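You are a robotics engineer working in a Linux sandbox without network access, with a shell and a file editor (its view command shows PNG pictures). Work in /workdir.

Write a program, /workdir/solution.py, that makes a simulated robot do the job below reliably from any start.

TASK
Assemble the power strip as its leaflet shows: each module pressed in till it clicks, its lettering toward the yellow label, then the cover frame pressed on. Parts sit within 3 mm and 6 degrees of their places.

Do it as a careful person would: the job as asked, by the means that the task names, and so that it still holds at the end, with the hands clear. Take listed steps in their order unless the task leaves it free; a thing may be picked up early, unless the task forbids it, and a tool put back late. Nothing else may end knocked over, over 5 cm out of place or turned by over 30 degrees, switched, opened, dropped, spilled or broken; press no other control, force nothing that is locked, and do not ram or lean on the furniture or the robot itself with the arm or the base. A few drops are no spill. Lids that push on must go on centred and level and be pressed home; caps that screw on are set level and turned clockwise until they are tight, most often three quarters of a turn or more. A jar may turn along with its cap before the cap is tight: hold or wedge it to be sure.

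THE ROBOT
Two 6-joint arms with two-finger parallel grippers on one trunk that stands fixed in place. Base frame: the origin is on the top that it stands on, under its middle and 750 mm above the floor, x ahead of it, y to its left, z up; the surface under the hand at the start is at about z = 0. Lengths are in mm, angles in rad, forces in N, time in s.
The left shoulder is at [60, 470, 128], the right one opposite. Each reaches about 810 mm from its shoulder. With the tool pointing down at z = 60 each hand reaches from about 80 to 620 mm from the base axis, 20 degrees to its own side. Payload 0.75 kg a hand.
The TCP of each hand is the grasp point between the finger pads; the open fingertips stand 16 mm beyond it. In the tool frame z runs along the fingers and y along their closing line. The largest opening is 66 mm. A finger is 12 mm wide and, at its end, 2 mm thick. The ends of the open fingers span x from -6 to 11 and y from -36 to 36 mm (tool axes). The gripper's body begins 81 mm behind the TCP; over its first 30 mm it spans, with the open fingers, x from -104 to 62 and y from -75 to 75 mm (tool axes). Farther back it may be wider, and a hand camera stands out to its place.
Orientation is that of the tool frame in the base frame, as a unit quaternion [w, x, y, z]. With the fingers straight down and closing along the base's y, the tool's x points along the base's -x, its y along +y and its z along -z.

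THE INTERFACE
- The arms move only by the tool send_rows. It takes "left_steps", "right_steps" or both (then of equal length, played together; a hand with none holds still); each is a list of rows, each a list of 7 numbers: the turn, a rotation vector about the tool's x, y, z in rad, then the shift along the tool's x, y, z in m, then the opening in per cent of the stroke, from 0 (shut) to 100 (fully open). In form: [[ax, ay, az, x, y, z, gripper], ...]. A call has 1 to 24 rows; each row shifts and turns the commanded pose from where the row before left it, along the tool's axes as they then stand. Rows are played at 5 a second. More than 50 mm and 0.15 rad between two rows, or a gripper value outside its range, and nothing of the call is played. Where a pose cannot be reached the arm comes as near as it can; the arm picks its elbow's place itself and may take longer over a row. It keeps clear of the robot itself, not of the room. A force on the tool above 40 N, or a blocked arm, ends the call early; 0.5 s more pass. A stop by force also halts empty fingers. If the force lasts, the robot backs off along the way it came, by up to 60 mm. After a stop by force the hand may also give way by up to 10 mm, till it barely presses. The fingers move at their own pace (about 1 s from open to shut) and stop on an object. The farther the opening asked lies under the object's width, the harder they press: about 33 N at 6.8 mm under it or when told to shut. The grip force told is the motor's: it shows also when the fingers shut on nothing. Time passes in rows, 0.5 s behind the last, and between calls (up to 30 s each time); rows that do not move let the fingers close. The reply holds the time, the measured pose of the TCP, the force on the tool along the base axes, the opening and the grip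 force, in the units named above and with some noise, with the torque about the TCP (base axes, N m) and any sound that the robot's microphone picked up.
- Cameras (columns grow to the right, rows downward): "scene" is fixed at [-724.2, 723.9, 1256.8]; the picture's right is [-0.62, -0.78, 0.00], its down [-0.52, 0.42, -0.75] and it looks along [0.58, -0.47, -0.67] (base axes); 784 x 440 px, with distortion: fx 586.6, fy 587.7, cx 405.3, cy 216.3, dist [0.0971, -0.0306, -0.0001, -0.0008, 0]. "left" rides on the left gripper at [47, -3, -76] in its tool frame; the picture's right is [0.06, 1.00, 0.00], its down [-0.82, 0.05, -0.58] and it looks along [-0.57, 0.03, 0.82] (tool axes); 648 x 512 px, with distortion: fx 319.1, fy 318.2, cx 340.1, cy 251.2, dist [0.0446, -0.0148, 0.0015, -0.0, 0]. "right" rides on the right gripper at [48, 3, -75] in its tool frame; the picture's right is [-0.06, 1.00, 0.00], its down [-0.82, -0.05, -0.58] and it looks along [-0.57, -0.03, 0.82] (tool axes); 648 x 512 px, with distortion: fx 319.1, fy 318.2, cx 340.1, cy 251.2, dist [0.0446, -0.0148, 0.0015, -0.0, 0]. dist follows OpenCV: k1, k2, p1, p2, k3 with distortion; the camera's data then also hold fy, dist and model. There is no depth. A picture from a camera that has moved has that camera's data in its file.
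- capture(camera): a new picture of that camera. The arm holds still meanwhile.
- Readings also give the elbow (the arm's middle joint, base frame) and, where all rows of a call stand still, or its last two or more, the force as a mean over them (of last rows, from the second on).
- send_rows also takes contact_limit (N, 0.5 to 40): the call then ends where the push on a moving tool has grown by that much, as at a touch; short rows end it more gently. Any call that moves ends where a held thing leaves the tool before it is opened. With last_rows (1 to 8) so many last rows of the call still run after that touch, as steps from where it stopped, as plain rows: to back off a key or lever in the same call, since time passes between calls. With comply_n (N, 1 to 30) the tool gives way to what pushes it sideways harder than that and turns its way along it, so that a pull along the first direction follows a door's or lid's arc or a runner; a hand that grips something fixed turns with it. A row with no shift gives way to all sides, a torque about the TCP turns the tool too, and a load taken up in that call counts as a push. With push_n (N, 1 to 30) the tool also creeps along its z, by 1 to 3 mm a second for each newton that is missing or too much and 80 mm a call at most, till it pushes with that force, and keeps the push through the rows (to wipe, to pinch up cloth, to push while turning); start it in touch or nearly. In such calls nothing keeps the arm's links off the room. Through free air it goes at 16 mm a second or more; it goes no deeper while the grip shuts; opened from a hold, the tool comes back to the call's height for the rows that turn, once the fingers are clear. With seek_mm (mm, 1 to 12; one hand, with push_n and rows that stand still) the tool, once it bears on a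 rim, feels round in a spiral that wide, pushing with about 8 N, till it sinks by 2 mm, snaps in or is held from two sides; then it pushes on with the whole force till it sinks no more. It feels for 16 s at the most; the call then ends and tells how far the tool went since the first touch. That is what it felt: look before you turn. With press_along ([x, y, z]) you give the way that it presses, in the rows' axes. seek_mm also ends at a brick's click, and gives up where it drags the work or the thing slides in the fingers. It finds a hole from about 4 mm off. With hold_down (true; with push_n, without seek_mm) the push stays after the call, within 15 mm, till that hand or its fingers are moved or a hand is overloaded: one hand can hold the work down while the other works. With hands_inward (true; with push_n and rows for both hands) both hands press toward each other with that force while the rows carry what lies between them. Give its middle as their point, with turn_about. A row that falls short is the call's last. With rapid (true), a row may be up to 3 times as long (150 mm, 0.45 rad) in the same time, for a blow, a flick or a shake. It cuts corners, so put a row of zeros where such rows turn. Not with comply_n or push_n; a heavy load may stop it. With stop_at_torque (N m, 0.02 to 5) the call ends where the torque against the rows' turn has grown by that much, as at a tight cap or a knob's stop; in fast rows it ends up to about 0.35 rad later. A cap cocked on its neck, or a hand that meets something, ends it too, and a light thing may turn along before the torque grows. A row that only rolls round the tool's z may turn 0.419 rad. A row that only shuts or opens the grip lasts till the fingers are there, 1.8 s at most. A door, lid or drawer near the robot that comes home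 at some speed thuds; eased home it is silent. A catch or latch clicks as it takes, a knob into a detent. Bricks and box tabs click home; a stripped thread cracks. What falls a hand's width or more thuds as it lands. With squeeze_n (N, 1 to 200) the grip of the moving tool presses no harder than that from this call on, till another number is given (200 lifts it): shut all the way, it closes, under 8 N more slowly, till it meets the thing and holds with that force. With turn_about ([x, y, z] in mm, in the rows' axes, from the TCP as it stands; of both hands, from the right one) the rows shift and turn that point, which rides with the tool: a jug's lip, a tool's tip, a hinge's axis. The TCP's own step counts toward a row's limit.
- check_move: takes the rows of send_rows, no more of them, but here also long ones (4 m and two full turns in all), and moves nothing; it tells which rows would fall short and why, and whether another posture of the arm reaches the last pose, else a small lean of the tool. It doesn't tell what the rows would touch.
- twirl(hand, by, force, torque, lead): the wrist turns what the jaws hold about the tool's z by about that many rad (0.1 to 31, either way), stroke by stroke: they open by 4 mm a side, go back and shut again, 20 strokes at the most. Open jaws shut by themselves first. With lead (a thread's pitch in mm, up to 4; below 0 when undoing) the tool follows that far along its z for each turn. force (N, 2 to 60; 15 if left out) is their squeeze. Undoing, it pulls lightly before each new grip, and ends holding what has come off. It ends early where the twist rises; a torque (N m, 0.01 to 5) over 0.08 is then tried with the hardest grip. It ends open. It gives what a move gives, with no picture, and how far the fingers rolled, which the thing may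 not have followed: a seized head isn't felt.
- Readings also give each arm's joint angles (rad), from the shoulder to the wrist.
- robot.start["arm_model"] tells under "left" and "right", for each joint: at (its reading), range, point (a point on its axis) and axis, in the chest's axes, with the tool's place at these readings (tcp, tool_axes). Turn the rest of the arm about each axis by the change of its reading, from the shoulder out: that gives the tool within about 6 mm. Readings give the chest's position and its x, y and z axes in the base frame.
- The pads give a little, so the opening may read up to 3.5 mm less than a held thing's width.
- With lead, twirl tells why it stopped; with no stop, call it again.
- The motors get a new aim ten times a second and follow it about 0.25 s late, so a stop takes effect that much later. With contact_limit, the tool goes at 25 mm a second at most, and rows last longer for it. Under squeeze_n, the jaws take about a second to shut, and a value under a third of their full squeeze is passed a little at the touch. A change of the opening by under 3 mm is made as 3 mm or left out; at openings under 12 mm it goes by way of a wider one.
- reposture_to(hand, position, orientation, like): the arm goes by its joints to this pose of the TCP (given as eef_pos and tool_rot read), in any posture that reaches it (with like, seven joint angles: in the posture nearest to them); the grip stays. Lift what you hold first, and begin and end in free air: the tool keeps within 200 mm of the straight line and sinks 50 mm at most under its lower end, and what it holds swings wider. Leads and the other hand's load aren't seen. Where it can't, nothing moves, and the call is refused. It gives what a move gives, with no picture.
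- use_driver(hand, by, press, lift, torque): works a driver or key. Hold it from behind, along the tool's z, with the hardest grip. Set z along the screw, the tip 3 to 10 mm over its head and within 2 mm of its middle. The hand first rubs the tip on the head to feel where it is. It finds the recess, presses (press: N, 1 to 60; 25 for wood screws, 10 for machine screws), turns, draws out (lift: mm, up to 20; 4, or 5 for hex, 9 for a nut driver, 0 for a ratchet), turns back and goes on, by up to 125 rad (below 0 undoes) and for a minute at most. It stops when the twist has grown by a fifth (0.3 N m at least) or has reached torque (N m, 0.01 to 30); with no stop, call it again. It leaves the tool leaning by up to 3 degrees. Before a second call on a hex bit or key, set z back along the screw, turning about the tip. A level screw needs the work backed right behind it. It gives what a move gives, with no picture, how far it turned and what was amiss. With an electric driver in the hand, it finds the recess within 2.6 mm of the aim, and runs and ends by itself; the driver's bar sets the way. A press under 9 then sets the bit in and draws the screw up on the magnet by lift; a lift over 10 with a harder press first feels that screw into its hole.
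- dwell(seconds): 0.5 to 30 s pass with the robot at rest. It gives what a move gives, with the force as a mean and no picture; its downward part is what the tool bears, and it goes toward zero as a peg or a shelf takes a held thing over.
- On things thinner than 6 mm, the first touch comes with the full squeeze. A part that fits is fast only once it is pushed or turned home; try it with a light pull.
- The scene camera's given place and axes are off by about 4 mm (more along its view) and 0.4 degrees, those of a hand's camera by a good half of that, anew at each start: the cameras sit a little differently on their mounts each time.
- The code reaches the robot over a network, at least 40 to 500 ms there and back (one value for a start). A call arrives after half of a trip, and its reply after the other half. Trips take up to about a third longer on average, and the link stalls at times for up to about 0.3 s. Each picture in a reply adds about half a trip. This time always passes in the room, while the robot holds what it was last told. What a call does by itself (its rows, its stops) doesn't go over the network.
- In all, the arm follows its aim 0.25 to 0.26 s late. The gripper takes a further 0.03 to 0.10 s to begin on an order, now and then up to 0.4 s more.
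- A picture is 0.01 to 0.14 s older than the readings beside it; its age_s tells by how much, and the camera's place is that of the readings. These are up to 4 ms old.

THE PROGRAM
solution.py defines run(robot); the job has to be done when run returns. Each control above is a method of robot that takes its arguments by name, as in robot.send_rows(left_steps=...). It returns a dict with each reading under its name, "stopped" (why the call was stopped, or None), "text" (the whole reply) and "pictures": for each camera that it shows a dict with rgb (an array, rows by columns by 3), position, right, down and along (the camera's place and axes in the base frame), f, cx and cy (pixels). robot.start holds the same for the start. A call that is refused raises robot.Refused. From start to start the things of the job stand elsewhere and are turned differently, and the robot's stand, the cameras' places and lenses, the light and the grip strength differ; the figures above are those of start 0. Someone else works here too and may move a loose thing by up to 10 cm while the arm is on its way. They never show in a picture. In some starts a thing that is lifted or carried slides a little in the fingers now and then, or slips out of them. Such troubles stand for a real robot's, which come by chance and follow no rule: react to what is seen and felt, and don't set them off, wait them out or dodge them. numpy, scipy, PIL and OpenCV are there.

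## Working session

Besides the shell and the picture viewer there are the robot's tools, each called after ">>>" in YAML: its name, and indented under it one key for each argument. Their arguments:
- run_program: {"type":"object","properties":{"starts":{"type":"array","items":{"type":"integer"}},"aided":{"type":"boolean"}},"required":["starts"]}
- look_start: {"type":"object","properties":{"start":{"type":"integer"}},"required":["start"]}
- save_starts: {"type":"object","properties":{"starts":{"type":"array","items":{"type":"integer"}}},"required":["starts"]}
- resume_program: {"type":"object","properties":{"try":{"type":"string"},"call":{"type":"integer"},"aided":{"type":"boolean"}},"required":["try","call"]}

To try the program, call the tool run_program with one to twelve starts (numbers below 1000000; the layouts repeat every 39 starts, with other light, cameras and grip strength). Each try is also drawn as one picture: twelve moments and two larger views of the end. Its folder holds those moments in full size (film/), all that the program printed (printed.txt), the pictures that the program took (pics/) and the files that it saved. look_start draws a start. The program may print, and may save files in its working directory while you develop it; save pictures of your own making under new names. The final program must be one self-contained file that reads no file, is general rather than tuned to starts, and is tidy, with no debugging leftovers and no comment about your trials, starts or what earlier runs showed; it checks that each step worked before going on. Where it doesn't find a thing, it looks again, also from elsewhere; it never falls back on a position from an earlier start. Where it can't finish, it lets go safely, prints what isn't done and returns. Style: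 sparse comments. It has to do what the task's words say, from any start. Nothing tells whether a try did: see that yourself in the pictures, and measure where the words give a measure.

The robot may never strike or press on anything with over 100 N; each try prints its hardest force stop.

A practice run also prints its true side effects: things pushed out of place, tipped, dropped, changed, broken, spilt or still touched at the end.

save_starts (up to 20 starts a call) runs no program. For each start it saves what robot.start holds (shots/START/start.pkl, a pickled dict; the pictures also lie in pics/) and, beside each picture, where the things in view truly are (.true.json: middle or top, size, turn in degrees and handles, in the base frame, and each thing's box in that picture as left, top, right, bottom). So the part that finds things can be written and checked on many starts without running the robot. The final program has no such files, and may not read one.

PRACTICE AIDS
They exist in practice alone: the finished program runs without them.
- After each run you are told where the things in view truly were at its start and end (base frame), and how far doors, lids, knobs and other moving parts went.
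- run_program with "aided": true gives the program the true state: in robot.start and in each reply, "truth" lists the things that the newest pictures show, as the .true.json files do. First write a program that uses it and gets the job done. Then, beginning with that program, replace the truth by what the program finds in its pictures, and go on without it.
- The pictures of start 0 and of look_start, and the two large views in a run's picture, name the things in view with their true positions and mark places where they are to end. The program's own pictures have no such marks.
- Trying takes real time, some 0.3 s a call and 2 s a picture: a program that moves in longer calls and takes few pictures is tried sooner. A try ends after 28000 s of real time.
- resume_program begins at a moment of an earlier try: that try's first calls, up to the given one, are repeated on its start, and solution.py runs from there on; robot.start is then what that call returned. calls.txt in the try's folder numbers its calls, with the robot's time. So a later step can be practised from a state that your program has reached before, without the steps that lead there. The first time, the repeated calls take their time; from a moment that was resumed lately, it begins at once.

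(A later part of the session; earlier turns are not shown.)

```bash
cd /workdir && cat dev/check.py && cat src/c_view* src/d_arm*
```

```text
"end state of aided runs from the newest truth in the log that has each bay filled"
import sys,glob,pickle,numpy as np
BAYS=[('wh',-94),('wh',-48),('or',-2),('wh',44),('bl',79.5),('bl',104.5),('co',0)]
def verdict(d):
    L=pickle.load(open(d+'/log.pkl','rb')); got={}
    H=None
    for _,_,rep in L:
        T=rep.get('truth') or []
        H=next((t for t in T if t['name'].startswith('strip')),H)
        if not H: continue
        c,s=np.cos(np.radians(H['yaw'])),np.sin(np.radians(H['yaw']))
        for t in T:
            if 'yaw' not in t: continue
            e=np.subtract(t['centre'],H['centre']); x,y=c*e[0]+s*e[1],c*e[1]-s*e[0]
            for k,(n,bx) in enumerate(BAYS):
                if t['name'][:2]==n and np.hypot(x-bx,y)<8 and e[2]<35: got[k]=(np.linalg.norm([x-bx,y,e[2]-(21 if n=='co' else 14)]),abs((t['yaw']-H['yaw']+180)%360-180),t['tilt'])
    return got
if __name__=='__main__':
    for d in sorted(sum((glob.glob('/workdir/runs/%s_start*'%n) for n in sys.argv[1:]),[])):
        g=verdict(d); bad={k:g.get(k) for k in range(7) if k not in g or g[k][0]>2.5 or g[k][1]>4 or g[k][2]>4}
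        if bad: print(d.split('/')[-1],'BAD',bad)

class Fit:
    """A part's pose in the camera's frame, its information matrix and the share of edges found."""

    def __init__(self, seen, information, quality, count):
        self.seen, self.information, self.quality, self.count = seen, information, quality, count
        self.merit = quality * count ** 0.15


class View:
    def __init__(self, picture):
        self.rgb = np.asarray(picture['rgb'])
        self.focal = np.array([picture['f'], picture.get('fy', picture['f'])], float)
        self.centre = np.array([picture['cx'], picture['cy']], float)
        self.dist = np.array(picture.get('dist', np.zeros(5)), float)
        u, _, v = np.linalg.svd(np.c_[picture['right'], picture['down'], picture['along']])
        self.read = pose(u @ v, picture['position'])
        self.height, self.width = self.rgb.shape[:2]
        self.image = cv2.GaussianBlur(np.sqrt(self.rgb.astype(np.float32) / 255 + 0.02), (0, 0), 0.7)
        self.noise = np.median(np.linalg.norm(np.diff(self.image[::4], axis=1), axis=2))
        self.mask = np.zeros((self.height, self.width), np.uint8)

    @property
    def camera(self):
        return self.arm.linkage.forward(self.q + self.arm.offsets) @ self.arm.mount

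    def project(self, points):
        xy = points[..., :2] / np.maximum(points[..., 2:], 1)
        x, y = xy[..., 0], xy[..., 1]
        r = np.minimum(x * x + y * y, 2.2)
        k1, k2, p1, p2, k3 = self.dist
        g = 1 + r * (k1 + r * (k2 + r * k3))
        return np.stack([x * g + 2 * p1 * x * y + p2 * (r + 2 * x * x),
                         y * g + p1 * (r + 2 * y * y) + 2 * p2 * x * y], -1) * self.focal + self.centre

    def rays(self, pixels):
        flat = (np.array(pixels, float).reshape(-1, 1, 2) - self.centre) / self.focal
        flat = cv2.undistortPoints(flat, np.eye(3), self.dist).reshape(-1, 2)
        return np.c_[flat, np.ones(len(flat))]

    def onto_plane(self, camera, pixels, height):
        d = self.rays(pixels) @ camera[:3, :3].T
        return camera[:3, 3] + d * ((height - camera[2, 3]) / np.minimum(d[:, 2], -0.02))[:, None]

    @staticmethod
    def sample(image, pixels):
        grid = pixels.astype(np.float32).reshape(len(pixels), -1, 2)
        values = cv2.remap(image, grid, None, cv2.INTER_LINEAR, borderMode=cv2.BORDER_REPLICATE)
        return values.reshape(pixels.shape[:-1] + image.shape[2:])

    def shows(self, points):
        """Which points (camera frame) lie in the picture and clear of the fingers."""
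        p = self.project(points)
        limit = np.array([self.width - 1, self.height - 1])
        inside = ((p > 3) & (p < limit - 3)).all(-1) & (points[..., 2] > 20)
        p = np.clip(p, 0, limit).astype(int)
        return inside & (self.mask[p[..., 1], p[..., 0]] == 0)

    def mask_fingers(self, tool, gap):
        self.mask[:] = 0
        for side in (-1, 1):
            f = finger_outline(gap, side)
            near, far, far_end, near_end = self.project(apply(tool, f))
            outline = [near, far, far_end, far + (far_end - far) * 3, (self.centre[0] + side * 900, 1200),
                       near + (near_end - near) * 4, near_end]
            cv2.fillPoly(self.mask, [np.round(outline).astype(np.int32)], 1)
        self.mask = cv2.dilate(self.mask, np.ones((9, 9), np.uint8))

    def tones(self):
        """Per pixel, how much it looks like the table and like each kind of module (0 to 1)."""
        log = np.log(cv2.GaussianBlur(self.rgb.astype(np.float32), (0, 0), 1.2) + 8)
        tone = np.dstack([log.mean(2), log[..., 2] - log[..., :2].mean(2), log[..., 0] - log[..., 1]])
        table = tone[::4, ::4][self.mask[::4, ::4] == 0]
        table = table[(table[:, 0] > np.percentile(table[:, 0], 80) - 0.5) & (table[:, 2] < np.median(table[:, 2]) + 0.15)]
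        table = table[abs(table[:, 1] - np.percentile(table[:, 1], 20)) < 0.04]
        light, cool, red = (tone - np.median(table, 0)).transpose(2, 0, 1)
        return {'table': ramp(cool, 0.18, 0.09) * ramp(light, -0.85, -0.6) * ramp(red, 0.25, 0.15),
                'white': ramp(cool, 0.07, 0.16) * ramp(cool, 0.55, 0.4) * ramp(light, -0.75, -0.5),
                'pale': ramp(cool, 0.07, 0.16) * ramp(cool, 0.55, 0.4) * ramp(light, -0.45, -0.25),
                'orange': ramp(red, 0.15, 0.35) * ramp(cool, -0.1, -0.3),
                'blue': ramp(cool, 0.42, 0.62) * ramp(red, -0.12, -0.26)}

    def visible(self, model, seen, others):
        """others: boxes (pose in the camera's frame, size) that may hide the model."""
        points = apply(seen, model.points)
        ok = model.facing(inv(seen)[:3, 3]) & self.shows(points)
        for box, size in others:
            half = np.array(size) / 2
            ok &= ~behind(inv(box)[:3, 3], apply(inv(box), points), np.array([[-half, half]]))
        return np.flatnonzero(ok)

    def profiles(self, model, seen, index, reach):
        """Edge strength across each model point, in steps of half a pixel."""
        points = model.points[index]
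        at = self.project(apply(seen, points))
        along = self.project(apply(seen, points + model.along[index])) - at
        density = np.minimum(np.linalg.norm(along, axis=1) * model.step / 4, 1) * np.where(model.fold[index], 0.3, 1)
        along /= np.linalg.norm(along, axis=1)[:, None] + 1e-9
        normal = np.c_[-along[:, 1], along[:, 0]]
        darker = np.sign(((self.project(apply(seen, points + model.dark[index])) - at) * normal).sum(1))
        sight = inv(seen)[:3, 3] - points
        darker *= (sight * model.n2[index]).sum(1) > 0.1 * np.linalg.norm(sight, axis=1)
        offsets = np.arange(-reach - 1, reach + 1.1, 0.5)
        grid = (at[:, None, None] + offsets[:, None, None] * normal[:, None, None]
                + np.array([-1.5, 0, 1.5])[:, None] * along[:, None, None])
        line = self.sample(self.image, grid).mean(2)
        step = line[:, 2:] - line[:, :-2]
        strength = np.linalg.norm(step, axis=2) * (step.sum(2) * darker[:, None] <= 0)
        return at, normal, offsets[1:-1], strength, density

    def jacobian(self, seen, points, normal):
        p = apply(seen, points)
        n = normal * self.focal / p[:, 2:]
        g = np.c_[n, -(n * p[:, :2]).sum(1) / p[:, 2]] @ seen[:3, :3]
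        return np.c_[np.cross(points, g), g]

    def search(self, model, seen, others, reach, axis):
        """The best of a grid of shifts, turns about one of the model's axes, and distances."""
        index = self.visible(model, seen, others)
        if len(index) < 12:
            return seen
        index = index[::1 + len(index) // 200]
        at, normal, offsets, strength, _ = self.profiles(model, seen, index, reach + 10)
        around = cv2.blur(strength, (15, 1))
        score = cv2.blur(strength / (strength + around + 2 * self.noise + 0.005), (3, 1))
        pivot = model.points[index].mean(0)
        J = self.jacobian(seen, model.points[index], normal) @ adjoint(shift(*pivot))
        centre = apply(seen, pivot)
        moves = np.zeros((6, 4))
        moves[3:, :3] = seen[:3, :3].T @ np.c_[np.eye(3)[:, :2] * centre[2] / self.focal, centre]
        moves[axis, 3] = 1
        moves[:, 2:] /= np.percentile(abs(J @ moves[:, 2:]), 90, axis=0) + 1e-6
        slide, bend = np.arange(-reach, reach + 0.1, 1 + reach // 12), np.linspace(-1, 1, 5) * min(reach / 2, 5)
        grid = np.stack(np.meshgrid(slide, slide, bend, bend), -1).reshape(-1, 4).astype(np.float32)
        column = np.rint((grid @ (J @ moves).T.astype(np.float32) - offsets[0]) * 2).astype(np.int32)
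        total = score[np.arange(len(index)), np.clip(column, 0, len(offsets) - 1)].mean(1)
        best = grid[np.argmax(total - 0.01 * (grid ** 2).sum(1) / reach ** 2)]
        return seen @ shift(*pivot) @ from_vec(moves @ best) @ shift(*-pivot)

    def track(self, model, seen, covariance, reach=0, others=(), axis=2):
        """Fit the model's edges, starting up to reach pixels away from them."""
        start, prior = seen, np.linalg.inv(covariance)
        if reach:
            seen = self.search(model, seen, others, reach, axis)
        for radius in (4, 3, 2, 2):
            index = self.visible(model, seen, others)
            if len(index) < 12:
                return Fit(seen, np.zeros((6, 6)), 0.0, len(index))
            at, normal, offsets, strength, density = self.profiles(model, seen, index, radius)
            left, middle, right = strength[:, :-2], strength[:, 1:-1], strength[:, 2:]
            merit = ((middle >= left) & (middle > right)) * np.sqrt(np.minimum(middle, 0.06)) \
                * np.exp(-(offsets[1:-1] / radius) ** 2)
            peak = np.arange(len(index)), merit.argmax(1)
            a, b, c = left[peak], middle[peak], right[peak]
            found = offsets[1:-1][peak[1]] + 0.25 * np.clip((a - c) / np.minimum(a - 2 * b + c, -1e-9), -1, 1)
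            trust = np.clip((b - 1.5 * self.noise - 0.003) / 0.025, 0, 1) * (merit[peak] > 0)
            target, points, scale = at + found[:, None] * normal, model.points[index], radius / 4
            for _ in range(3):
                error = ((target - self.project(apply(seen, points))) * normal).sum(1)
                J = self.jacobian(seen, points, normal)
                weight = 0.3 * density * trust / (scale ** 2 + error ** 2)
                information = J.T @ (J * weight[:, None])
                gradient = J.T @ (weight * error) - prior @ to_vec(inv(start) @ seen)
                seen = seen @ from_vec(np.linalg.solve(information + prior, gradient))
        tolerance = np.hypot(0.7, 0.25 * self.focal[0] / np.median(apply(seen, points)[:, 2]))
        return Fit(seen, information, np.mean(np.exp(-(error / tolerance) ** 2) * (trust > 0.1)), len(index))

    def face_match(self, kind, seen):
        """How well the module's face shows its marks there (0 to 1); None if that face is out of sight."""
        x, y, z = np.array(SIZE[kind]) / 2
        gx, gy = np.meshgrid(np.arange(2 - x, x - 1.9, 0.5), np.arange(2 - y, y - 1.9, 0.5))
        points = apply(seen, np.stack([gx, gy, np.full_like(gx, z)], -1))
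        centre, shown = apply(seen, (0, 0, z)), self.shows(points)
        mm_per_pixel = centre[2] / self.focal[0]
        slant = -centre @ seen[:3, 2] / np.linalg.norm(centre)
        if slant < 0.25 or mm_per_pixel / slant > 2.5 or shown.mean() < 0.75:
            return None
        marks = np.zeros(gx.shape, np.float32)
        cv2.fillPoly(marks, [np.rint((hole - np.array([2 - x, 2 - y])) * 2).astype(np.int32) for hole in HOLES[kind]], -1)
        for x0, x1, y0, y1, shade in PATCHES[kind]:
            marks[(gx >= x0) & (gx <= x1) & (gy >= y0) & (gy <= y1)] = shade
        colour = self.sample(self.image, self.project(points))
        grey = colour[..., 0] - colour[..., 2] if kind == 'orange' else colour.mean(2)
        a, b = (cv2.GaussianBlur(m, (0, 0), s) - cv2.GaussianBlur(m, (0, 0), 12)
                for m, s in ((grey / colour.mean(), 2), (marks, np.hypot(2, 2.5 * mm_per_pixel / slant))))
        a, b = a[shown], b[shown]
        return float(np.mean(a * b) / (b.std() * np.hypot(a.std(), 0.02)))


UPPER_ARM, FOREARM, HAND = np.array([59.5, 0.0, 300.0]), 300.0, 199.6
JOINT_LIMITS = np.array([[-3.04, -1.8, 0.3, -3.04, 0.1, -3.04], [3.04, 1.21, 3.1, 3.04, 2.19, 3.04]])
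PLANNING_LIMITS = np.array([[-3.0, -1.75, 0.56, -2.9, 0.3, -2.92], [3.0, 1.18, 2.9, 2.9, 2.1, 2.92]])
HALF_SLACK = np.array([1.5, 11, 7, 2.5, 2.5, 2.5]) / 1000
STIFFNESS = np.array([300, 340, 360, 80, 150, 30])  # N m per rad
RESOLUTION = np.array([1.2, 1.2, 1.5, 2.5, 2.5, 2.5]) / 1000


def spins(axis, angles):
    i, j = (axis + 1) % 3, (axis + 2) % 3
    T = np.zeros(np.shape(angles) + (4, 4)) + EYE
    T[..., i, i] = T[..., j, j] = np.cos(angles)
    T[..., j, i] = np.sin(angles)
    T[..., i, j] = -T[..., j, i]
    return T


class Linkage:
    """An arm's kinematics, for one posture or many at once."""
    AXES = (2, 1, 1, 2, 1, 2)

    def __init__(self, shoulder):
        self.shoulder = np.array(shoulder, float)
        self.links = [shift(*shoulder), EYE, shift(*UPPER_ARM), shift(0, 0, FOREARM), EYE, EYE]

    def frames(self, q):
        frames, T = [], EYE
        for k, axis in enumerate(self.AXES):
            T = T @ self.links[k] @ spins(axis, np.asarray(q)[..., k])
            frames.append(T)
        return frames + [T @ shift(0, 0, HAND)]

    def forward(self, q):
        return self.frames(q)[-1]

    def inverse(self, tool):
        w = tool[..., :3, 3] - HAND * tool[..., :3, 2] - self.shoulder
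        upper, kink = np.linalg.norm(UPPER_ARM), np.arctan2(UPPER_ARM[0], UPPER_ARM[2])
        bend = np.arccos(np.clip(((w * w).sum(-1) - upper ** 2 - FOREARM ** 2) / (2 * upper * FOREARM), -1, 1))
        swing = np.arctan2(w[..., 1], w[..., 0])
        lean = (np.arctan2(np.hypot(w[..., 0], w[..., 1]), w[..., 2])
                - np.arctan2(FOREARM * np.sin(bend), upper + FOREARM * np.cos(bend)))
        M = spins(1, -lean - bend) @ spins(2, -swing) @ tool
        return np.stack([swing, lean - kink, bend + kink, np.arctan2(M[..., 1, 2], M[..., 0, 2]),
                         np.arccos(np.clip(M[..., 2, 2], -1, 1)), np.arctan2(M[..., 2, 1], -M[..., 2, 0])], -1)

    def twists(self, q):
        """Each joint's motion (turn, shift) in the base frame."""
        frames = self.frames(q)
        axes = np.array([T[:3, axis] for T, axis in zip(frames, self.AXES)])
        return np.c_[axes, np.cross([T[:3, 3] for T in frames[:6]], axes)].T


class Arm:
    """One arm. q are its readings; adding the offsets gives the true joint angles."""

    def __init__(self, robot, side):
        start = robot.start
        self.robot, self.side, self.sign = robot, side, 1 if side == 'left' else -1
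        self.linkage = Linkage(np.add(start['chest position'], start['arm_model'][side]['point'][1]))
        self.offsets, self.lag, self.opening = np.zeros(6), np.zeros(6), 100.0
        self.clicks, self.trouble = 0, []
        self.read(start)
        self.given_mount = inv(self.linkage.forward(self.q)) @ View(start['pictures'][side]).read
        self.mount = self.given_mount

    def read(self, reply):
        side = self.side
        self.q = self.linkage.inverse(quaternion_pose(reply[side + '_tool_rot'], reply[side + '_eef_pos']))
        self.gap, self.grip = reply[side + '_finger_gap'], reply[side + '_grip_force']
        self.force = np.array(reply.get(side + '_mean force', reply[side + '_force']))
        self.clicks += len(re.findall('snap|click', ''.join(re.findall('heard:.*', reply['text']))))

    @property
    def tool(self):
        return self.linkage.forward(self.q + self.offsets)

    def posture(self, tool):
        return self.linkage.inverse(tool) - self.offsets

    @staticmethod
    def allows(q, limits=PLANNING_LIMITS):
        return ((q >= limits[0]) & (q <= limits[1])).all(-1)

    def send(self, rows):
        for k in range(0, len(rows), 24):
            steps = [[float(v) for v in row] + [self.opening] for row in rows[k:k + 24]]
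            try:
                reply = self.robot.send_rows(**{self.side + '_steps': steps})
            except self.robot.Refused as refusal:
                raise Failed(f'a move was refused ({refusal})') from refusal
            self.read(reply)
            if reply['stopped']:
                return reply['stopped']
            if 'out of reach' in reply['text']:
                return 'fell short'
        return None

    def play(self, aims):
        poses, rows = self.linkage.forward(np.array(aims)), []
        for a, b in zip(poses, poses[1:]):
            v = to_vec(inv(a) @ b)
            parts = int(max(np.linalg.norm(v[:3]) / 0.148, np.linalg.norm(v[3:]) / 49)) + 1
            rows += [np.r_[v[:3], v[3:] @ from_vec(v * k / parts)[:3, :3] / 1000] / parts for k in range(parts)]
        stopped = self.send(rows + [np.zeros(6)] * 2)
        self.lag = np.zeros(6) if stopped else aims[-1] - self.q
        return stopped

    def follow(self, postures, touch=False):
        """Play postures; a joint that reverses is first taken through its slack."""
        path = np.vstack([self.q, postures])
        lag, aims = np.clip(self.lag, -HALF_SLACK, HALF_SLACK), [self.q + self.lag]
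        for previous, q in zip(path, path[1:]):
            step = np.where(abs(q - previous) > RESOLUTION / 2, q - previous, path[-1] - path[0])
            lag = np.where(abs(step) > RESOLUTION, np.sign(step) * HALF_SLACK, lag)
            aims.append(q + lag)
        stopped = self.play(aims)
        if not (stopped or touch):
            self.lag = np.where(abs(self.q - path[0]) > 2 * RESOLUTION, lag + np.clip(self.lag - lag, -0.003, 0.003) / 2,
                                np.clip(self.lag, -HALF_SLACK, HALF_SLACK))
        return stopped

    def bear(self, force):
        """Steer the force on the fingertips toward a purely upward one of that size."""
        twists = self.linkage.twists(self.q)
        levers = (twists[3:].T + np.cross(twists[:3].T, apply(self.linkage.forward(self.q), TIP))) / 1000
        aim = self.q + self.lag
        return self.play([aim, aim + levers @ ((self.force - [0, 0, force]) * [0.6, 0.6, 1]) / STIFFNESS])

    def swing(self, q):
        """The postures on the way to q, all joints moving evenly."""
        samples = self.linkage.forward(np.linspace(self.q, q, 6))
        steps = [to_vec(inv(a) @ b) for a, b in zip(samples, samples[1:])]
        count = int(5 * max(max(np.linalg.norm(v[:3]) / 0.135, np.linalg.norm(v[3:]) / 42) for v in steps)) + 1
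        return np.linspace(self.q, q, count + 1)[1:]

    def line(self, target, pace):
        """The postures on a straight way to the tool pose, pace mm apart."""
        start = self.tool
        v = to_vec(inv(start) @ target)
        count = int(max(np.linalg.norm(v[:3]) / 0.1, np.linalg.norm(v[3:]) / pace)) + 1
        return self.posture(np.array([start @ from_vec(v * (k + 1) / count) for k in range(count)]))

    def set_gap(self, gap):
        self.opening = float(np.clip(100 * gap / STROKE, 0, 100))
        self.play([self.q + self.lag])

    def look(self):
        view = View(self.robot.capture(camera=self.side)['pictures'][self.side])
        view.arm, view.q, view.gap = self, self.q, self.gap
        view.mask_fingers(inv(self.mount), self.gap)
        return view
```

```bash
cd /workdir && cat src/e_space* src/f_find* src/g_cal*
```

```text
CLUTTER = 30.0  # routes keep above this height, as things may lie where they are not known to


class Solid:
    """A box, its upright edges rounded by the radius."""

    def __init__(self, where, size, radius=0.0):
        self.inverse, self.half, self.radius = inv(where), np.array(size) / 2, radius
        self.centre, self.bound = where[:3, 3], np.linalg.norm(self.half) + radius

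    def distance(self, points):
        d = abs(apply(self.inverse, points)) - self.half
        across = np.linalg.norm(np.maximum(d[..., :2], 0), axis=-1) + np.minimum(d[..., :2].max(-1), 0) - self.radius
        return np.hypot(np.maximum(across, 0), np.maximum(d[..., 2], 0)) + np.minimum(np.maximum(across, d[..., 2]), 0)


def robot_solids(arms):
    """The camera mast and the arms' bases."""
    solids = [Solid(EYE, (0, 0, 130), 52), Solid(EYE, (0, 0, 230), 34),
              Solid(shift(0, 0, 100) @ turn('y', -18) @ shift(0, 0, 300), (0, 0, 600), 22)]
    for arm in arms:
        base = shift(*arm.linkage.shoulder[:2], 0)
        solids += [Solid(base, (0, 0, 30), 104), Solid(base, (0, 0, 330), 62)]
    return solids


def leaflet_solid(foot):
    """foot: the middle of the leaflet's lower edge, with x pointing behind it."""
    length, thick = np.hypot(LEAFLET_HEIGHT, LEAFLET_LEAN), 120
    face = foot @ turn('y', np.degrees(np.arctan2(LEAFLET_LEAN, LEAFLET_HEIGHT)))
    return Solid(face @ shift(thick / 2 - 3, 0, length / 2), (thick, LEAFLET_WIDTH + 10, length + 6))


def hand_spheres(gap):
    """Rows of x, y, z, radius in the tool frame."""
    spheres = [(45, 0, -92, 28), (-82, 0, -125, 36), (-45, 0, -135, 32)] + [(0, 0, z, 42) for z in (-135, -168, -200)]
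    spheres += [(x, y, z, 5) for x in (-25, 25) for y in np.linspace(-75, 75, 7) for z in (-81, -111)]
    for side, up in itertools.product((-1, 1), (0, 5, 11, 18, 26, 36, 47, 60, 72, 85)):
        low, high, outer = max(-2 - 0.37 * up, -28), min(8.5 + 0.27 * up, 28), min(2 + 0.43 * up, 24)
        spheres += [(x, side * (gap / 2 + y), TIP[2] - up, up / 25)
                    for x in (low, high) for y in ((0.1 * up, outer) if up < 20 else (outer,))]
    return np.array(spheres)


def load_spheres(held, size):
    axes = [np.linspace(-s / 2, s / 2, int(s / 18) + 2) for s in size]
    points = np.array([p for p in itertools.product(*axes) if (abs(np.array(p)) * 2 > np.array(size) - 0.1).sum() > 1])
    return np.c_[apply(held, points), np.zeros(len(points))]


def clearance(arm, postures, spheres, solids, floor=0.0):
    """For each posture, how far hand and forearm stay from the solids and the floor height (60 mm at most)."""
    frames = arm.linkage.frames(np.reshape(postures, (-1, 6)) + arm.offsets)
    tool, elbow = frames[-1], frames[2]
    forearm = np.array([(0, 0, z, 38) for z in np.linspace(0, FOREARM, 8)[:-1]])
    points = np.concatenate([s[:, :3] @ T[:, :3, :3].transpose(0, 2, 1) + T[:, None, :3, 3]
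                             for T, s in ((tool, spheres), (elbow, forearm))], 1)
    radii = np.r_[spheres[:, 3], forearm[:, 3]]
    room = np.minimum((points[..., 2] - radii).min(1) - floor, 60.0)
    # The controller keeps the gripper's rail and bracket well off the shoulder.
    ends = tool[:, :2] @ np.array([(0, -75, -96, 1), (0, 75, -96, 1), (-115, 0, -128, 1)]).T
    room = np.minimum(room, np.linalg.norm(ends - arm.linkage.shoulder[:2, None], axis=1).min(1) - 114)
    for solid in solids:
        near = np.nonzero(((points - solid.centre) ** 2).sum(2) < (solid.bound + radii + 60) ** 2)
        np.minimum.at(room, near[0], solid.distance(points[near]) - radii[near[1]])
    return room


def find_route(arm, goal, spheres, solids, margin):
    """Postures to swing through to reach the goal, the shortest clear way; None if there is none."""
    start = arm.q
    room = functools.partial(clearance, arm, spheres=spheres, solids=solids, floor=CLUTTER)
    ends = room([start, goal])

    def clear(a, b):
        path = np.linspace(a, b, int(abs(b - a) @ [600, 500, 400, 250, 250, 130] / 20) + 3)
        needed = np.minimum(margin, np.minimum(*(end - 2 + 60 * abs(path - q).sum(1)
                                                 for end, q in zip(ends, (start, goal)))))
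        return (room(path) > needed).all()

    if clear(start, goal):
        return [goal]
    tools = [raised(arm.linkage.forward(q + arm.offsets), rise) for q in (start, goal) for rise in (40, 100, 180)]
    stops = [arm.posture(T) for T in tools]
    for x, y, z in itertools.product((150, 230, 310), (-60, 70, 200, 330), (140, 240)):
        stop = arm.posture(pointing_down(x, y * arm.sign, z, 0))
        stops += [np.r_[stop[:5], roll] for roll in (start[5], goal[5])]
    stops = np.array(stops)
    stops = stops[arm.allows(stops) & (room(stops) > margin)]
    nodes = np.vstack([start, goal, stops])
    cost = (abs(nodes[:, None] - nodes) * [3, 3, 2, 1, 1, 0.5]).sum(2) + 0.5
    checked = set()
    for _ in range(150):
        previous = dijkstra(cost, indices=0, return_predecessors=True)[1]
        if previous[1] < 0:
            break
        chain = [1]
        while chain[0]:
            chain.insert(0, previous[chain[0]])
        for a, b in zip(chain, chain[1:]):
            if (a, b) not in checked and not clear(nodes[a], nodes[b]):
                cost[a, b] = cost[b, a] = np.inf
                break
            checked.add((a, b))
        else:
            return list(nodes[chain[1:]])
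    return None


CELL = 3.0
PLAN_X, PLAN_Y = np.meshgrid(np.arange(-180, 700, CELL), np.arange(-660, 660, CELL), indexing='ij')
LOOSE = spread(4, 15)
LYING = [EYE, turn('y', 90), turn('x', 90)]


@functools.cache
def symmetries(kind):
    """The turns that leave the part's outline as it is."""
    if kind not in ORDER:
        return [EYE, turn('z', 180)]
    return [turn('x', a) @ turn('z', b) for a in (0, 180) for b in range(0, 360, 180 if kind == 'blue' else 90)]


def turned_like(kind, where, other):
    """Of the poses with the same outline as that one, the one turned most like the other."""
    return min((where @ way for way in symmetries(kind)), key=lambda T: angle(inv(T) @ other))


def from_above(view, camera, height):
    """The table as the view shows it on the plan's grid: 1 for bare, -1 for covered, 0 for unseen."""
    points = apply(inv(camera), np.dstack([PLAN_X, PLAN_Y, np.full_like(PLAN_X, height)]))
    shown = view.shows(points) & (np.linalg.norm(points, axis=2) < 2 * (camera[2, 3] - height))
    return (2 * view.sample(view.tones['table'], view.project(points)) - 1).astype(np.float32) * shown


def best_match(plan, zones, yaws, span):
    """Where the plan best fits zones: functions of a thing's x and y, with their signs and weights."""
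    rows, columns = np.nonzero(plan)
    if not len(rows):
        return 0, EYE
    crop = np.s_[rows.min():rows.max() + 1, columns.min():columns.max() + 1]
    gx, gy = np.mgrid[-span:span + 1:CELL, -span:span + 1:CELL]
    best = 0, EYE
    for yaw in yaws:
        c, s = np.cos(np.radians(yaw)), np.sin(np.radians(yaw))
        score = 1
        for zone, sign, weight in zones:
            kernel = zone(c * gx + s * gy, c * gy - s * gx).astype(np.float32)
            response = cv2.filter2D(plan[crop], -1, kernel * (sign / kernel.sum()), borderType=cv2.BORDER_CONSTANT)
            score = score * np.maximum(response, 0) ** weight
        score = cv2.blur(score, (3, 3))
        at = np.unravel_index(score.argmax(), score.shape)
        if score[at] > best[0]:
            best = score[at], shift(PLAN_X[crop][at], PLAN_Y[crop][at], 0) @ turn('z', yaw)
    return best


def within(x, y, length, width):
    return (abs(x) <= length / 2) & (abs(y) <= width / 2)


STRIP_ZONES = {
    'housing': [(lambda x, y: within(x, y, 254, 62), -1, 1),
                (lambda x, y: within(x, y, 320, 116) & ~within(x, y, 262, 74), 1, 1)],
    'cover': [(lambda x, y: within(x, y, 250, 59) & ~within(x, y, 232, 43), -1, 1),
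              (lambda x, y: within(x, y, 290, 90) & ~within(x, y, 258, 68), 1, 0.5),
              (lambda x, y: within(x, y, 220, 26), 1, 0.5)]}


def find_strip(view, camera, kind, model, others=()):
    """The fit of the housing or the cover where the view best shows such a bar; None if it shows none."""
    height = SIZE[kind][2] / 2
    score, where = best_match(from_above(view, camera, height), STRIP_ZONES[kind], range(0, 180, 5), 171)
    if score < 0.08:
        return None
    fits = []
    for scale in (1.0, 0.95, 1.05):
        seen = inv(camera) @ raised(where, height)
        seen[:3, 3] *= scale
        for _ in range(3):
            fit = view.track(model, seen, LOOSE, 14, others)
            fits.append(view.track(model, fit.seen, LOOSE, 0, others))
            seen = fits[-1].seen @ turn('z', 180)
        if max(fit.quality for fit in fits) > 0.85:
            break
    return max(fits, key=lambda fit: fit.merit)


def find_leaflet(plan):
    """The middle of the leaflet's foot, a long straight edge of the bare table that faces the robot."""
    half = LEAFLET_WIDTH / 2
    zones = [(lambda x, y: within(x - 45, y, 90, LEAFLET_WIDTH), -1, 1),
             (lambda x, y: within(x - 9, y, 18, LEAFLET_WIDTH), -1, 1),
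             (lambda x, y: within(x + 10, y, 18, LEAFLET_WIDTH), 1, 1),
             (lambda x, y: within(x - 20, abs(y) - half - 16, 80, 30), 1, 0.3)]
    return best_match(plan * (PLAN_X > 150), zones, range(-30, 31), 264)


def outline(view, kind, seen, only=slice(None)):
    points = corners(np.array(SIZE[kind]) - 0.8)[only]
    return cv2.convexHull(view.project(apply(seen, points)).astype(np.float32))[:, 0]


def fill(shape, polygon):
    return cv2.fillConvexPoly(np.zeros(shape, np.uint8), np.round(polygon * 8).astype(np.int32), 1, shift=3) > 0


def find_modules(view, camera, kind, taken=(), others=()):
    """Fits for the blobs of the module's colour that lie on the table; taken: outlines to pass over."""
    mask = (view.tones[kind] > 0.5) & (view.mask == 0)
    for polygon in taken:
        mask &= ~fill(mask.shape, polygon)
    pixel = view.focal[0] / camera[2, 3]

    def disc(mm):
        return cv2.getStructuringElement(cv2.MORPH_ELLIPSE, (int(mm * pixel) | 1,) * 2)

    mask = cv2.morphologyEx(mask.astype(np.uint8), cv2.MORPH_CLOSE, disc(3))
    cv2.drawContours(mask, [c for c in cv2.findContours(mask, cv2.RETR_LIST, cv2.CHAIN_APPROX_SIMPLE)[0]
                            if cv2.contourArea(c) < (15 * pixel) ** 2], -1, 1, -1)
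    count, labels, stats, centres = cv2.connectedComponentsWithStats(cv2.morphologyEx(mask, cv2.MORPH_OPEN, disc(11)))
    fits = []
    for k in range(1, count):
        x, y, w, h, area = stats[k]
        depth = apply(inv(camera), view.onto_plane(camera, centres[k], 13))[0, 2]
        if not (250 < area * (depth / view.focal[0]) ** 2 < 5000 and depth < 2 * camera[2, 3]):
            continue
        pad = int(14 * pixel)
        origin = np.maximum([x - pad, y - pad], 0)
        crop = np.s_[origin[1]:y + h + pad, origin[0]:x + w + pad]
        blob, shown = labels[crop] == k, view.mask[crop] == 0
        rim = shown & (cv2.dilate(blob.astype(np.uint8), disc(22)) > cv2.dilate(blob.astype(np.uint8), disc(7)))
        if not rim.any() or view.tones['table'][crop][rim].mean() < 0.35:
            continue
        guesses = []
        for lying, yaw, whole in itertools.product(LYING, range(0, 180, 10), {True, kind != 'white'}):
            where = resting(kind, turn('z', yaw) @ lying)
            where[:3, 3] = view.onto_plane(camera, centres[k], where[2, 3])[0]
            polygon = outline(view, kind, inv(camera) @ where, whole | (apply(lying, corners(1))[:, 2] > 0))
            moments = cv2.moments(polygon)
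            offset = centres[k] - np.array([moments['m10'], moments['m01']]) / moments['m00']
            drawn = fill(blob.shape, polygon + offset - origin) & shown
            where[:3, 3] = view.onto_plane(camera, centres[k] + offset, where[2, 3])[0]
            guesses.append(((drawn & blob).sum() / (drawn | blob).sum(), (up_axis(where), whole), where))
        guesses.sort(key=lambda guess: guess[0])
        for overlap, (axis, _), where in {guess[1]: guess for guess in guesses}.values():
            if overlap > max(0.62, guesses[-1][0] - 0.1):
                fits.append(view.track(BLANKS[kind], inv(camera) @ where, spread(2, 10), 6, others, axis))
    return fits


def find_face(view, kind, seen, others=()):
    """How well the module shows its marks, and its fit turned that way; (0, None) if no face is in sight."""
    fits = [view.track(MODELS[kind], seen @ way, spread(1.5, 4), 0, others) for way in symmetries(kind)
            if view.face_match(kind, seen @ way) is not None]
    return max([(0, None)] + [(view.face_match(kind, fit.seen) or 0, fit) for fit in fits], key=lambda trial: trial[0])


def blocks(kind):
    """The boxes (centre, size) that a part is made of."""
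    if kind in ORDER:
        return [(np.zeros(3), np.array(SIZE[kind]))]
    return [((a + b) / 2, b - a) for a, b in strip_model(kind).solids]


def shadow(kind, where, eye, span):
    """The part as it shows from the eye on the plane through its middle; the sides of a pale part count less."""
    image = np.zeros((2 * span + 1,) * 2, np.float32)
    upward = [corners(1)[:, k] * where[2, k] > 0.25 for k in range(3)]
    for only, weight in [(slice(None), 1 if kind in ('orange', 'blue') else 0.3)] + [(u, 1) for u in upward if u.any()]:
        for centre, size in blocks(kind):
            rays = apply(where, centre + corners(size)[only]) - eye
            points = (eye + rays * (where[2, 3] - eye[2]) / rays[:, 2:] - where[:3, 3])[:, 1::-1] / CELL + span
            cv2.fillConvexPoly(image, cv2.convexHull(np.rint(points * 8).astype(np.int32)), weight, shift=3)
    return image


def match_shadows(clues, kind, middle, turns, reach):
    """For each turn, the score and the pose near the middle at which the part best covers the clues of all views."""
    span = int(np.linalg.norm(SIZE[kind]) * 0.65 / CELL)
    wide = span + int((reach + 30) / CELL)
    plane = middle + CELL * np.moveaxis(np.mgrid[-wide:wide + 1, -wide:wide + 1, :1][..., 0], 0, -1)
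    spots = np.mgrid[-reach:reach + 1:CELL, -reach:reach + 1:CELL, 6:70:5].reshape(3, -1).T + middle * [1, 1, 0]
    scores = np.zeros((len(turns), len(spots)), np.float32)
    for view, clue in clues:
        eye, points = view.camera[:3, 3], apply(inv(view.camera), plane)
        plan = view.sample(clue, view.project(points)) * view.shows(points)
        cells = (eye + (spots - eye) * (middle[2] - eye[2]) / (spots[:, 2:] - eye[2]) - middle)[:, :2] / CELL
        cells = tuple(np.clip(np.rint(cells).astype(int) + wide - span, 0, 2 * (wide - span)).T)
        for score, way in zip(scores, turns):
            score += cv2.matchTemplate(plan, shadow(kind, shift(*middle) @ way, eye, span), cv2.TM_CCORR)[cells]
    for score, way in zip(scores, turns):
        score[spots[:, 2] < abs(way[2, :3]) @ SIZE[kind] / 2 - 5] = -np.inf
    return [(score.max(), shift(*spots[score.argmax()]) @ way) for score, way in zip(scores, turns)]


def find_strays(clues, kind, near):
    """Likely poses of a part that may lie anyhow, on or against other things.

    clues: views, each with a picture that is 1 where the part's colour is unexplained and -1 where it is absent.
    """
    def best(count, apart, start, reach, *degrees):
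        """The poses that match best, of turns that lie so many degrees apart."""
        turns = [pose(start[:3, :3]) @ turn('z', a) @ turn('y', b) @ turn('x', c) for a, b, c in itertools.product(*degrees)]
        matches, found = match_shadows(clues, kind, np.r_[start[:2, 3], 36], turns, reach), []
        for score, where in sorted(matches, key=lambda match: -match[0]):
            if score < 20 or len(found) == count:
                break
            if all(angle(inv(other @ way) @ where) > apart for other in found for way in symmetries(kind)):
                found.append(where)
        return found

    if kind in ORDER:
        return [where for rough in best(1, 0, shift(*near), 150, range(0, 180, 15), [0], [0])
                for where in best(12, 21, rough, 24, range(0, 360, 15), range(0, 91, 15), range(-75, 91, 15))]
    # The match may be a bay off, or the wrong way round.
    return [where @ way @ shift(x, 0, 0)
            for rough in best(3, 40, shift(*near), 120, range(0, 180, 4), (-14, 0, 14), (-25, 0, 25))
            for where in best(1, 0, rough, 24, range(-6, 7, 2), range(-9, 10, 3), range(-36, 37, 12))
            for way in symmetries(kind) for x in (0, -46, 46)]

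OFFSET_SPREAD = np.radians([1.5, 1.0, 1.0, 2.5, 2.5, 3.0])
PLAY_OF_JOINTS = spread(0.25, 0.6)


def fit_mount(view):
    """Where the camera sits on the hand, from the fingers' outline; None if that is unclear."""
    mask, view.mask = view.mask, np.zeros_like(view.mask)
    fits = [view.track(finger_model(view.gap), inv(shift(0, 0, z) @ view.arm.given_mount), spread(0.3, 3), 28)
            for z in (0, -4, 4, -8, 8)]
    view.mask = mask
    best = max(fits, key=lambda fit: fit.quality)
    return inv(best.seen) if best.quality > 0.8 else None


def weigh(kind, fit):
    """A fit's information, lessened by the play of the joints and by doubt about its distance."""
    A = adjoint(inv(fit.seen))
    ray = A[:, 3:] @ fit.seen[:3, 3] * (0.012 if kind in ORDER else 0.002)
    doubt = A @ PLAY_OF_JOINTS @ A.T + np.outer(ray, ray) + spread(2, 0.3) * (kind in ORDER)
    return fit.information @ np.linalg.inv(np.eye(6) + doubt @ fit.information)


def fuse(kind, where, fits):
    """The pose near that one which agrees best with the fits from several views."""
    weights = [weigh(kind, fit) for _, fit in fits]
    pull = sum(weight @ to_vec(inv(where) @ view.camera @ fit.seen) for weight, (view, fit) in zip(weights, fits))
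    return where @ from_vec(np.linalg.solve(sum(weights) + np.linalg.inv(spread(20, 30)), pull))


class Landmark:
    """A place where a part lies or lay on the table."""

    def __init__(self, kind, where):
        self.kind, self.pose, self.sightings = kind, resting(kind, where), []

    def add(self, view, fit):
        self.sightings.append((view.arm, view.q, fit.seen, weigh(self.kind, fit)))


def calibrate(arms, landmarks, rounds=2):
    """Adjust the arms' joint offsets and the landmarks till the sightings agree."""
    size = 12 + 3 * len(landmarks)
    prior = np.r_[np.tile(OFFSET_SPREAD ** -2.0, 2), np.tile([1e-2, 1e-6, 1e-6], len(landmarks))]
    for left in range(rounds)[::-1]:
        H = np.diag(prior)
        g = np.r_[-prior[:12] * np.r_[arms[0].offsets, arms[1].offsets], np.zeros(size - 12)]
        for k, mark in enumerate(landmarks):
            to_part = adjoint(inv(mark.pose))
            slide = to_part @ adjoint(shift(*mark.pose[:3, 3]))[:, 2:5]
            for arm, q, seen, weight in mark.sightings:
                error = to_vec(inv(mark.pose) @ arm.linkage.forward(q + arm.offsets) @ arm.mount @ seen)
                J = np.c_[-to_part @ arm.linkage.twists(q + arm.offsets), slide]
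                J_weight = J.T @ weight / (1 + error @ weight @ error / (12 * 4 ** max(left - 1, 0)))
                index = np.r_[6 * arms.index(arm) + np.arange(6), 12 + 3 * k + np.arange(3)]
                H[np.ix_(index, index)] += J_weight @ J
                g[index] += J_weight @ error
        step = np.linalg.solve(H, g)
        for k, arm in enumerate(arms):
            arm.offsets = arm.offsets + step[6 * k:6 * k + 6]
        for mark, (yaw, x, y) in zip(landmarks, step[12:].reshape(-1, 3)):
            mark.pose = pose(spins(2, yaw)[:3, :3] @ mark.pose[:3, :3], mark.pose[:3, 3] + [x, y, 0])
```

```bash
cd /workdir && cat src/h_world*
```

```text
class Part:
    """A part lies on the table (mark), rides on a carrier (an arm or the housing), or is missing."""

    def __init__(self, kind):
        self.kind, self.size, self.name = kind, SIZE[kind], kind + ' module' * (kind in ORDER)
        self.mark = self.carrier = self.offset = self.last_seen = self.taken_with = None
        self.faced, self.fallen, self.filled = kind not in ORDER, False, ()

    @property
    def missing(self):
        return self.mark is None and self.carrier is None

    @property
    def pose(self):
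        if self.carrier is None:
            return self.mark.pose if self.mark else self.last_seen
        return (self.carrier.tool if isinstance(self.carrier, Arm) else self.carrier.pose) @ self.offset

    @property
    def model(self):
        if self.kind in ORDER:
            return (MODELS if self.faced else BLANKS)[self.kind]
        return strip_model(self.kind, self.filled)

    def ride(self, carrier, offset):
        self.mark, self.carrier, self.offset = None, carrier, offset

    def lose(self):
        self.last_seen, self.fallen = self.pose, self.fallen or self.carrier is not None
        self.mark = self.carrier = None
        self.faced = self.kind not in ORDER


def grounded(view, kind, seen):
    """The resting pose on the line of sight to what was seen."""
    camera = view.camera
    T = camera @ seen
    height = resting(kind, T)[2, 3]
    T[:3, 3] = camera[:3, 3] + (T[:3, 3] - camera[:3, 3]) * (height - camera[2, 3]) / (T[2, 3] - camera[2, 3])
    return resting(kind, T)


def located(view, part, fit):
    return grounded(view, part.kind, fit.seen) if part.kind in ORDER and part.mark else view.camera @ fit.seen


def on_table(kind, where):
    rest = resting(kind, where)
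    return where[2, 3] < rest[2, 3] + 5 and angle(inv(rest) @ where) < (8 if kind in ORDER else 2)


def looks_like(view, kind, seen, flat=True, least=0.3):
    """Whether the part's colour shows where it is taken to be."""
    if kind in ORDER:
        inside = fill(view.mask.shape, outline(view, kind, seen)) & (view.mask == 0)
        return inside.any() and view.tones[kind][inside].mean() > least
    x, y, z = np.array(SIZE[kind]) / 2
    bare = []
    for lines in ((4 - y, y - 4), (-6, 6)):
        points = apply(seen, [(a, b, z) for a in np.linspace(4 - x, x - 4, 60) for b in lines])
        points = view.project(points[view.shows(points)])
        bare.append(view.sample(view.tones['table'], points).mean() if len(points) else np.nan)
    return bare[0] < 0.5 and (not flat or (bare[1] > 0.35) == (kind == 'cover'))


class World:
    """What is known of the table, kept up to date from the hand cameras' views."""

    def __init__(self, arms):
        self.arms, self.landmarks, self.leaflet = arms, [], None
        self.housing, self.cover = Part('housing'), Part('cover')
        self.modules = [Part(kind) for kind, _ in BAYS]
        self.parts, self.seated = [self.housing, self.cover] + self.modules, []

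    def lay(self, part, where):
        part.mark, part.carrier = Landmark(part.kind, where), None
        self.landmarks = [mark for mark in self.landmarks if mark.sightings] + [part.mark]

    def placed(self):
        return [part for part in self.parts if not part.missing
                and not (part.carrier is self.housing and self.housing.missing)]

    def load(self, arm):
        return next((part for part in self.parts if part.carrier is arm), None)

    def fitted(self):
        return [part for part in self.parts if part.carrier is self.housing]

    def loose(self, bay):
        """The parts that may yet go to that place."""
        kind = 'cover' if bay is None else BAYS[bay][0]
        return [part for part in self.parts if part.kind == kind and part not in self.seated]

    def lodged(self, part, bay):
        """Whether the part has entered its place the right way round, so that a press will take it home."""
        if part.carrier is not self.housing or not part.faced:
            return False
        error = inv(seat(bay)) @ part.offset
        return np.hypot(*error[:2, 3]) < 4 and error[2, 3] < (8 if bay is None else 18) and angle(error) < 12

    def fix(self, part, bay):
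        part.ride(self.housing, seat(bay))
        self.seated.append(part)
        if bay is not None:
            self.housing.filled += (bay,)

    def solids(self, *left_out):
        feet = [shift(325, y, 0) for y in (-400, 0, 400)] if self.leaflet is None else [self.leaflet]
        return (robot_solids(self.arms) + [leaflet_solid(foot) for foot in feet]
                + [Solid(part.pose, part.size) for part in self.placed()
                   if part not in left_out and not isinstance(part.carrier, Arm)])

    def hiding(self, camera, part):
        """The boxes, in the camera's frame, that may hide the part."""
        boxes = [(other.pose @ shift(*centre), size) for other in self.placed() for centre, size in blocks(other.kind)
                 if other is not part and not (part is self.housing and other in self.seated)]
        if self.leaflet is not None:
            solid = leaflet_solid(self.leaflet)
            boxes.append((inv(solid.inverse), 2 * solid.half))
        return [(inv(camera) @ where, size) for where, size in boxes]

    def in_view(self, view, part, where):
        seen = inv(view.camera) @ where
        share = len(view.visible(part.model, seen, self.hiding(view.camera, part))) \
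            / max(part.model.facing(inv(seen)[:3, 3]).sum(), 1)
        needed = 0.2 if part.kind not in ORDER else 0.6 if on_table(part.kind, where) else 0.35
        return share > needed and distance(seen, EYE) < 560

    def confirm(self, view, part, where, closely=False):
        """The part's fit if the view shows it at about that place, else None."""
        others, expected = self.hiding(view.camera, part), inv(view.camera) @ where
        flat = on_table(part.kind, where)
        doubt = spread((0.8, 0.8, 3), (6, 6, 2.5), where) if flat else spread(4, 4)

        def best(shifts, reaches):
            fits = [view.track(part.model, expected @ shift(x, 0, z), doubt, reach, others, up_axis(where))
                    for x, z in shifts for reach in reaches]
            return max(fits, key=lambda fit: fit.merit / (50 + abs((view.camera @ fit.seen - where)[2, 3])))

        if not closely:
            fit = best([(0, 0)], (0, 6))
        elif part.kind in ORDER:
            fit = best([(0, 0), (0, -4), (0, 4)], (0, 6, 20))
        else:
            # The walls and the bays look alike, so a fit may be a wall or a bay off.
            fit = best([(x, 0) for x in (0, -3, 3, -6, 6)], (0, 20))
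            if fit.quality < 0.75 and best([(x, 0) for x in (-46, -23, 23, 46)], [20]).quality > fit.quality + 0.15:
                return None
        found = view.camera @ fit.seen
        lean = np.degrees(np.arccos(min(found[2, :3] @ where[2, :3], 1)))
        sound = (fit.quality > 0.5 and fit.count > 30 and lean < (14 if not flat else 9 if part.kind in ORDER else 4)
                 and abs(found[2, 3] - where[2, 3]) < 4 + 0.04 * distance(expected, EYE)
                 and looks_like(view, part.kind, fit.seen, flat, 0.1 if closely else 0.3))
        return fit if sound else None

    def place(self, part, where):
        """Take the part to lie there, on the table or else on something."""
        if on_table(part.kind, where) or part is self.housing:
            self.lay(part, where)
        else:
            part.ride(self.housing, inv(self.housing.pose) @ where)

    def note(self, view, part, fit, closely=False):
        """Take in a sighting. One from close by that disagrees tells that the part was nudged."""
        where = located(view, part, fit)
        if not part.mark:
            part.offset = inv(self.housing.pose) @ where
            return
        nudged = closely and distance(where, part.pose) > (5.5 if part.kind in ORDER else 2.5)
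        if nudged or angle(inv(where) @ part.pose) > 15:
            self.lay(part, where)
        part.mark.add(view, fit)

    def recognise(self, view, part, fit):
        """The fit, turned the way round that the view shows the part to lie."""
        others = self.hiding(view.camera, part)
        if part.kind in ORDER:
            score, marked = find_face(view, part.kind, fit.seen, others)
            if score > 0.55:
                part.faced = True
                return marked
            if score < 0.35 and view.face_match(part.kind, fit.seen) is not None:
                # The side taken for the face is blank.
                part.faced = False
                return view.track(part.model, fit.seen @ turn('x', 180), spread(1.5, 4), 0, others)
            return fit
        turned = view.track(part.model, fit.seen @ turn('z', 180), spread(2, 6), 0, others)
        return turned if turned.quality > fit.quality + 0.1 and not part.filled else fit

    def see(self, view, wanted=None):
        """Update the loose parts that the view shows; gives their fits."""
        fits = {}
        for part in self.placed():
            if part in self.seated or part.carrier in self.arms:
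                continue
            if part is wanted or self.in_view(view, part, part.pose):
                fit = self.confirm(view, part, part.pose, part is wanted)
                if fit:
                    check = part is wanted or (part.mark and not part.faced)
                    fits[part] = self.recognise(view, part, fit) if check else fit
        for part in [part for part in fits if part.mark]:
            self.note(view, part, fits[part], wanted is not None and part in (wanted, wanted.carrier))
        calibrate(self.arms, self.landmarks)
        if wanted in fits and not wanted.mark:
            self.note(view, wanted, fits[wanted])
        return fits

    def review(self, views):
        """Give up the loose parts that the views should show and don't, then search for all that are missing."""
        shown = set().union(*(self.see(view) for view in views))
        if self.cover.missing and self.cover.fallen:
            shown.add(self.housing)  # the cover may lie on it
        for part in self.placed():
            if part not in shown and part not in self.seated and part.carrier not in self.arms:
                if sum(self.in_view(view, part, part.pose) for view in views) > 1:
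                    part.lose()
        self.search(views)

    def clue(self, view, kind):
        """1 where the picture has the part's colour and no known thing explains it, -1 where it hasn't."""
        kinds = (kind,) if kind in ('orange', 'blue') else ('white', 'cover')
        boxes = [(part.pose @ shift(*centre), size + 2) for part in self.placed() if part.kind in kinds
                 for centre, size in blocks(part.kind)]
        if 'white' in kinds and self.leaflet is not None:
            solid = leaflet_solid(self.leaflet)
            boxes.append((inv(solid.inverse), 2 * solid.half))
        clue = 2 * view.tones['pale' if 'white' in kinds else kind] - 1
        if kind == 'cover':
            # Its rails are thin: broad pale areas are something else, and a near miss must not count much.
            clue = np.maximum(clue - np.maximum(cv2.morphologyEx(clue, cv2.MORPH_OPEN, np.ones((35, 35))), 0), -0.4)
        for where, size in boxes:
            points = apply(inv(view.camera) @ where, load_spheres(EYE, size)[:, :3])
            points = view.project(points[(points[:, 2] > 20) & (abs(points[:, :2]).max(1) < 1.4 * points[:, 2])])
            if len(points) > 2:
                known = fill(clue.shape, cv2.convexHull(points.astype(np.float32))[:, 0])
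                clue[known] = np.minimum(clue[known], 0)
        return clue.astype(np.float32)

    def strays(self, views, part):
        """Places where the views may show the missing part, however it has fallen."""
        places = []
        for where in find_strays([(view, self.clue(view, part.kind)) for view in views], part.kind, part.last_seen[:3, 3]):
            for view in [view for view in views if self.in_view(view, part, where)][:3]:
                seen, others = inv(view.camera) @ where, self.hiding(view.camera, part)
                for reach in (10, 4, 0):
                    fit = view.track(part.model, seen, spread(8, 5), reach, others, up_axis(where))
                    seen = fit.seen
                if fit.quality > 0.5:
                    flat = on_table(part.kind, view.camera @ seen)
                    places.append(grounded(view, part.kind, seen) if flat else view.camera @ seen)
        return places

    def candidates(self, view, part):
        """Places where the view may show the missing part."""
        camera, others = view.camera, self.hiding(view.camera, part)
        if part.kind not in ORDER:
            fit = find_strip(view, camera, part.kind, part.model, others)
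            fits = [fit] if fit else []
        else:
            known = [other for other in self.placed() if other.kind == part.kind]
            taken = [outline(view, part.kind, inv(camera) @ other.pose) for other in known
                     if apply(inv(camera), other.pose[:3, 3])[2] > 40]
            fits = find_modules(view, camera, part.kind, taken, others)
        places = [grounded(view, part.kind, fit.seen) for fit in fits if fit.quality > 0.5]
        if part.kind not in ORDER:
            places += [where @ turn('z', 180) for where in places]
        return places

    def search(self, views):
        """Find the missing parts: of the places that one view suggests, the one that all views bear out best."""
        for kind in ['housing', 'cover'] + ORDER:
            missing = [part for part in self.parts if part.kind == kind and part.missing]
            if not missing:
                continue
            first = max(missing, key=lambda part: part.fallen)
            suggested = [where for view in views for where in self.candidates(view, first)]
            if first.fallen and len(views) > 1 and not self.housing.missing:
                suggested += self.strays(views, first)
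            places, rated = [], []
            for where in suggested:
                if not any(distance(where, other) < 2.5 and angle(inv(where) @ other) < 2 for other in places):
                    places.append(where)
            for where in places:
                shown = [view for view in views if self.in_view(view, first, where)]
                fits = [(view, self.confirm(view, first, where)) for view in shown]
                fits = [(view, fit) for view, fit in fits if fit]
                if len(fits) > first.fallen:
                    merit = sum((fit.quality - 0.45) * fit.count ** 0.5 for _, fit in fits)
                    rated.append((merit * len(fits) / len(shown), where, fits))
            for _, where, fits in sorted(rated, key=lambda entry: -entry[0]):
                if missing and self.can_lie(missing[0], where):
                    self.adopt(missing.pop(0), where, fits)

    def adopt(self, part, where, fits):
        if not on_table(part.kind, where):
            where = fuse(part.kind, where, fits)
        self.place(part, where)
        if part.mark:
            for view, fit in fits:
                part.mark.add(view, fit)
            calibrate(self.arms, self.landmarks)
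        for view, fit in sorted(fits, key=lambda entry: distance(entry[1].seen, EYE)):
            if not part.faced:
                turned = turned_like(part.kind, part.pose, view.camera @ self.recognise(view, part, fit).seen)
                if part.faced and angle(inv(turned) @ part.pose) > 15:
                    self.place(part, turned)

    def can_lie(self, part, where):
        """Whether the part has room there, and the table or something else to rest on."""
        solids = [solid for solid in self.solids(part) if self.leaflet is not None or solid.bound < 200]
        core = apply(where, np.vstack([corners(np.array(part.size) * [0.6, 0.3, 0]), np.zeros(3)]))
        room = min(solid.distance(core).min() for solid in solids)
        if on_table(part.kind, where):
            return room > 0
        edges = load_spheres(where, part.size)[:, :3]
        return (room > -10 or part is self.cover) and min(solid.distance(edges).min() for solid in solids) < 8

    def get_bearings(self, views):
        """A first calibration from the housing and the cover, then the leaflet's place."""
        for part in (self.housing, self.cover):
            found = [(view, find_strip(view, view.camera, part.kind, part.model)) for view in views]
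            found = [(view, fit, view.camera @ fit.seen) for view, fit in found
                     if fit and fit.quality > 0.7 and looks_like(view, part.kind, fit.seen)]
            groups = [[(view, fit) for view, fit, other in found if distance(where, other) < 90
                       and angle(inv(where) @ other) < 15] for _, _, where in found]
            if groups:
                group = max(groups, key=lambda group: sum((fit.quality - 0.6) * fit.count for _, fit in group))
                self.lay(part, group[0][0].camera @ group[0][1].seen)
                for view, fit in group:
                    part.mark.add(view, fit)
                calibrate(self.arms, self.landmarks, 6)
                part.lose()
        plans = np.array([from_above(view, view.camera, 0) for view in views])
        self.bare = plans.sum(0) / np.maximum((plans != 0).sum(0), 1).astype(np.float32)
        score, foot = find_leaflet(self.bare)
        if score > 0.1:
            self.leaflet = foot
```

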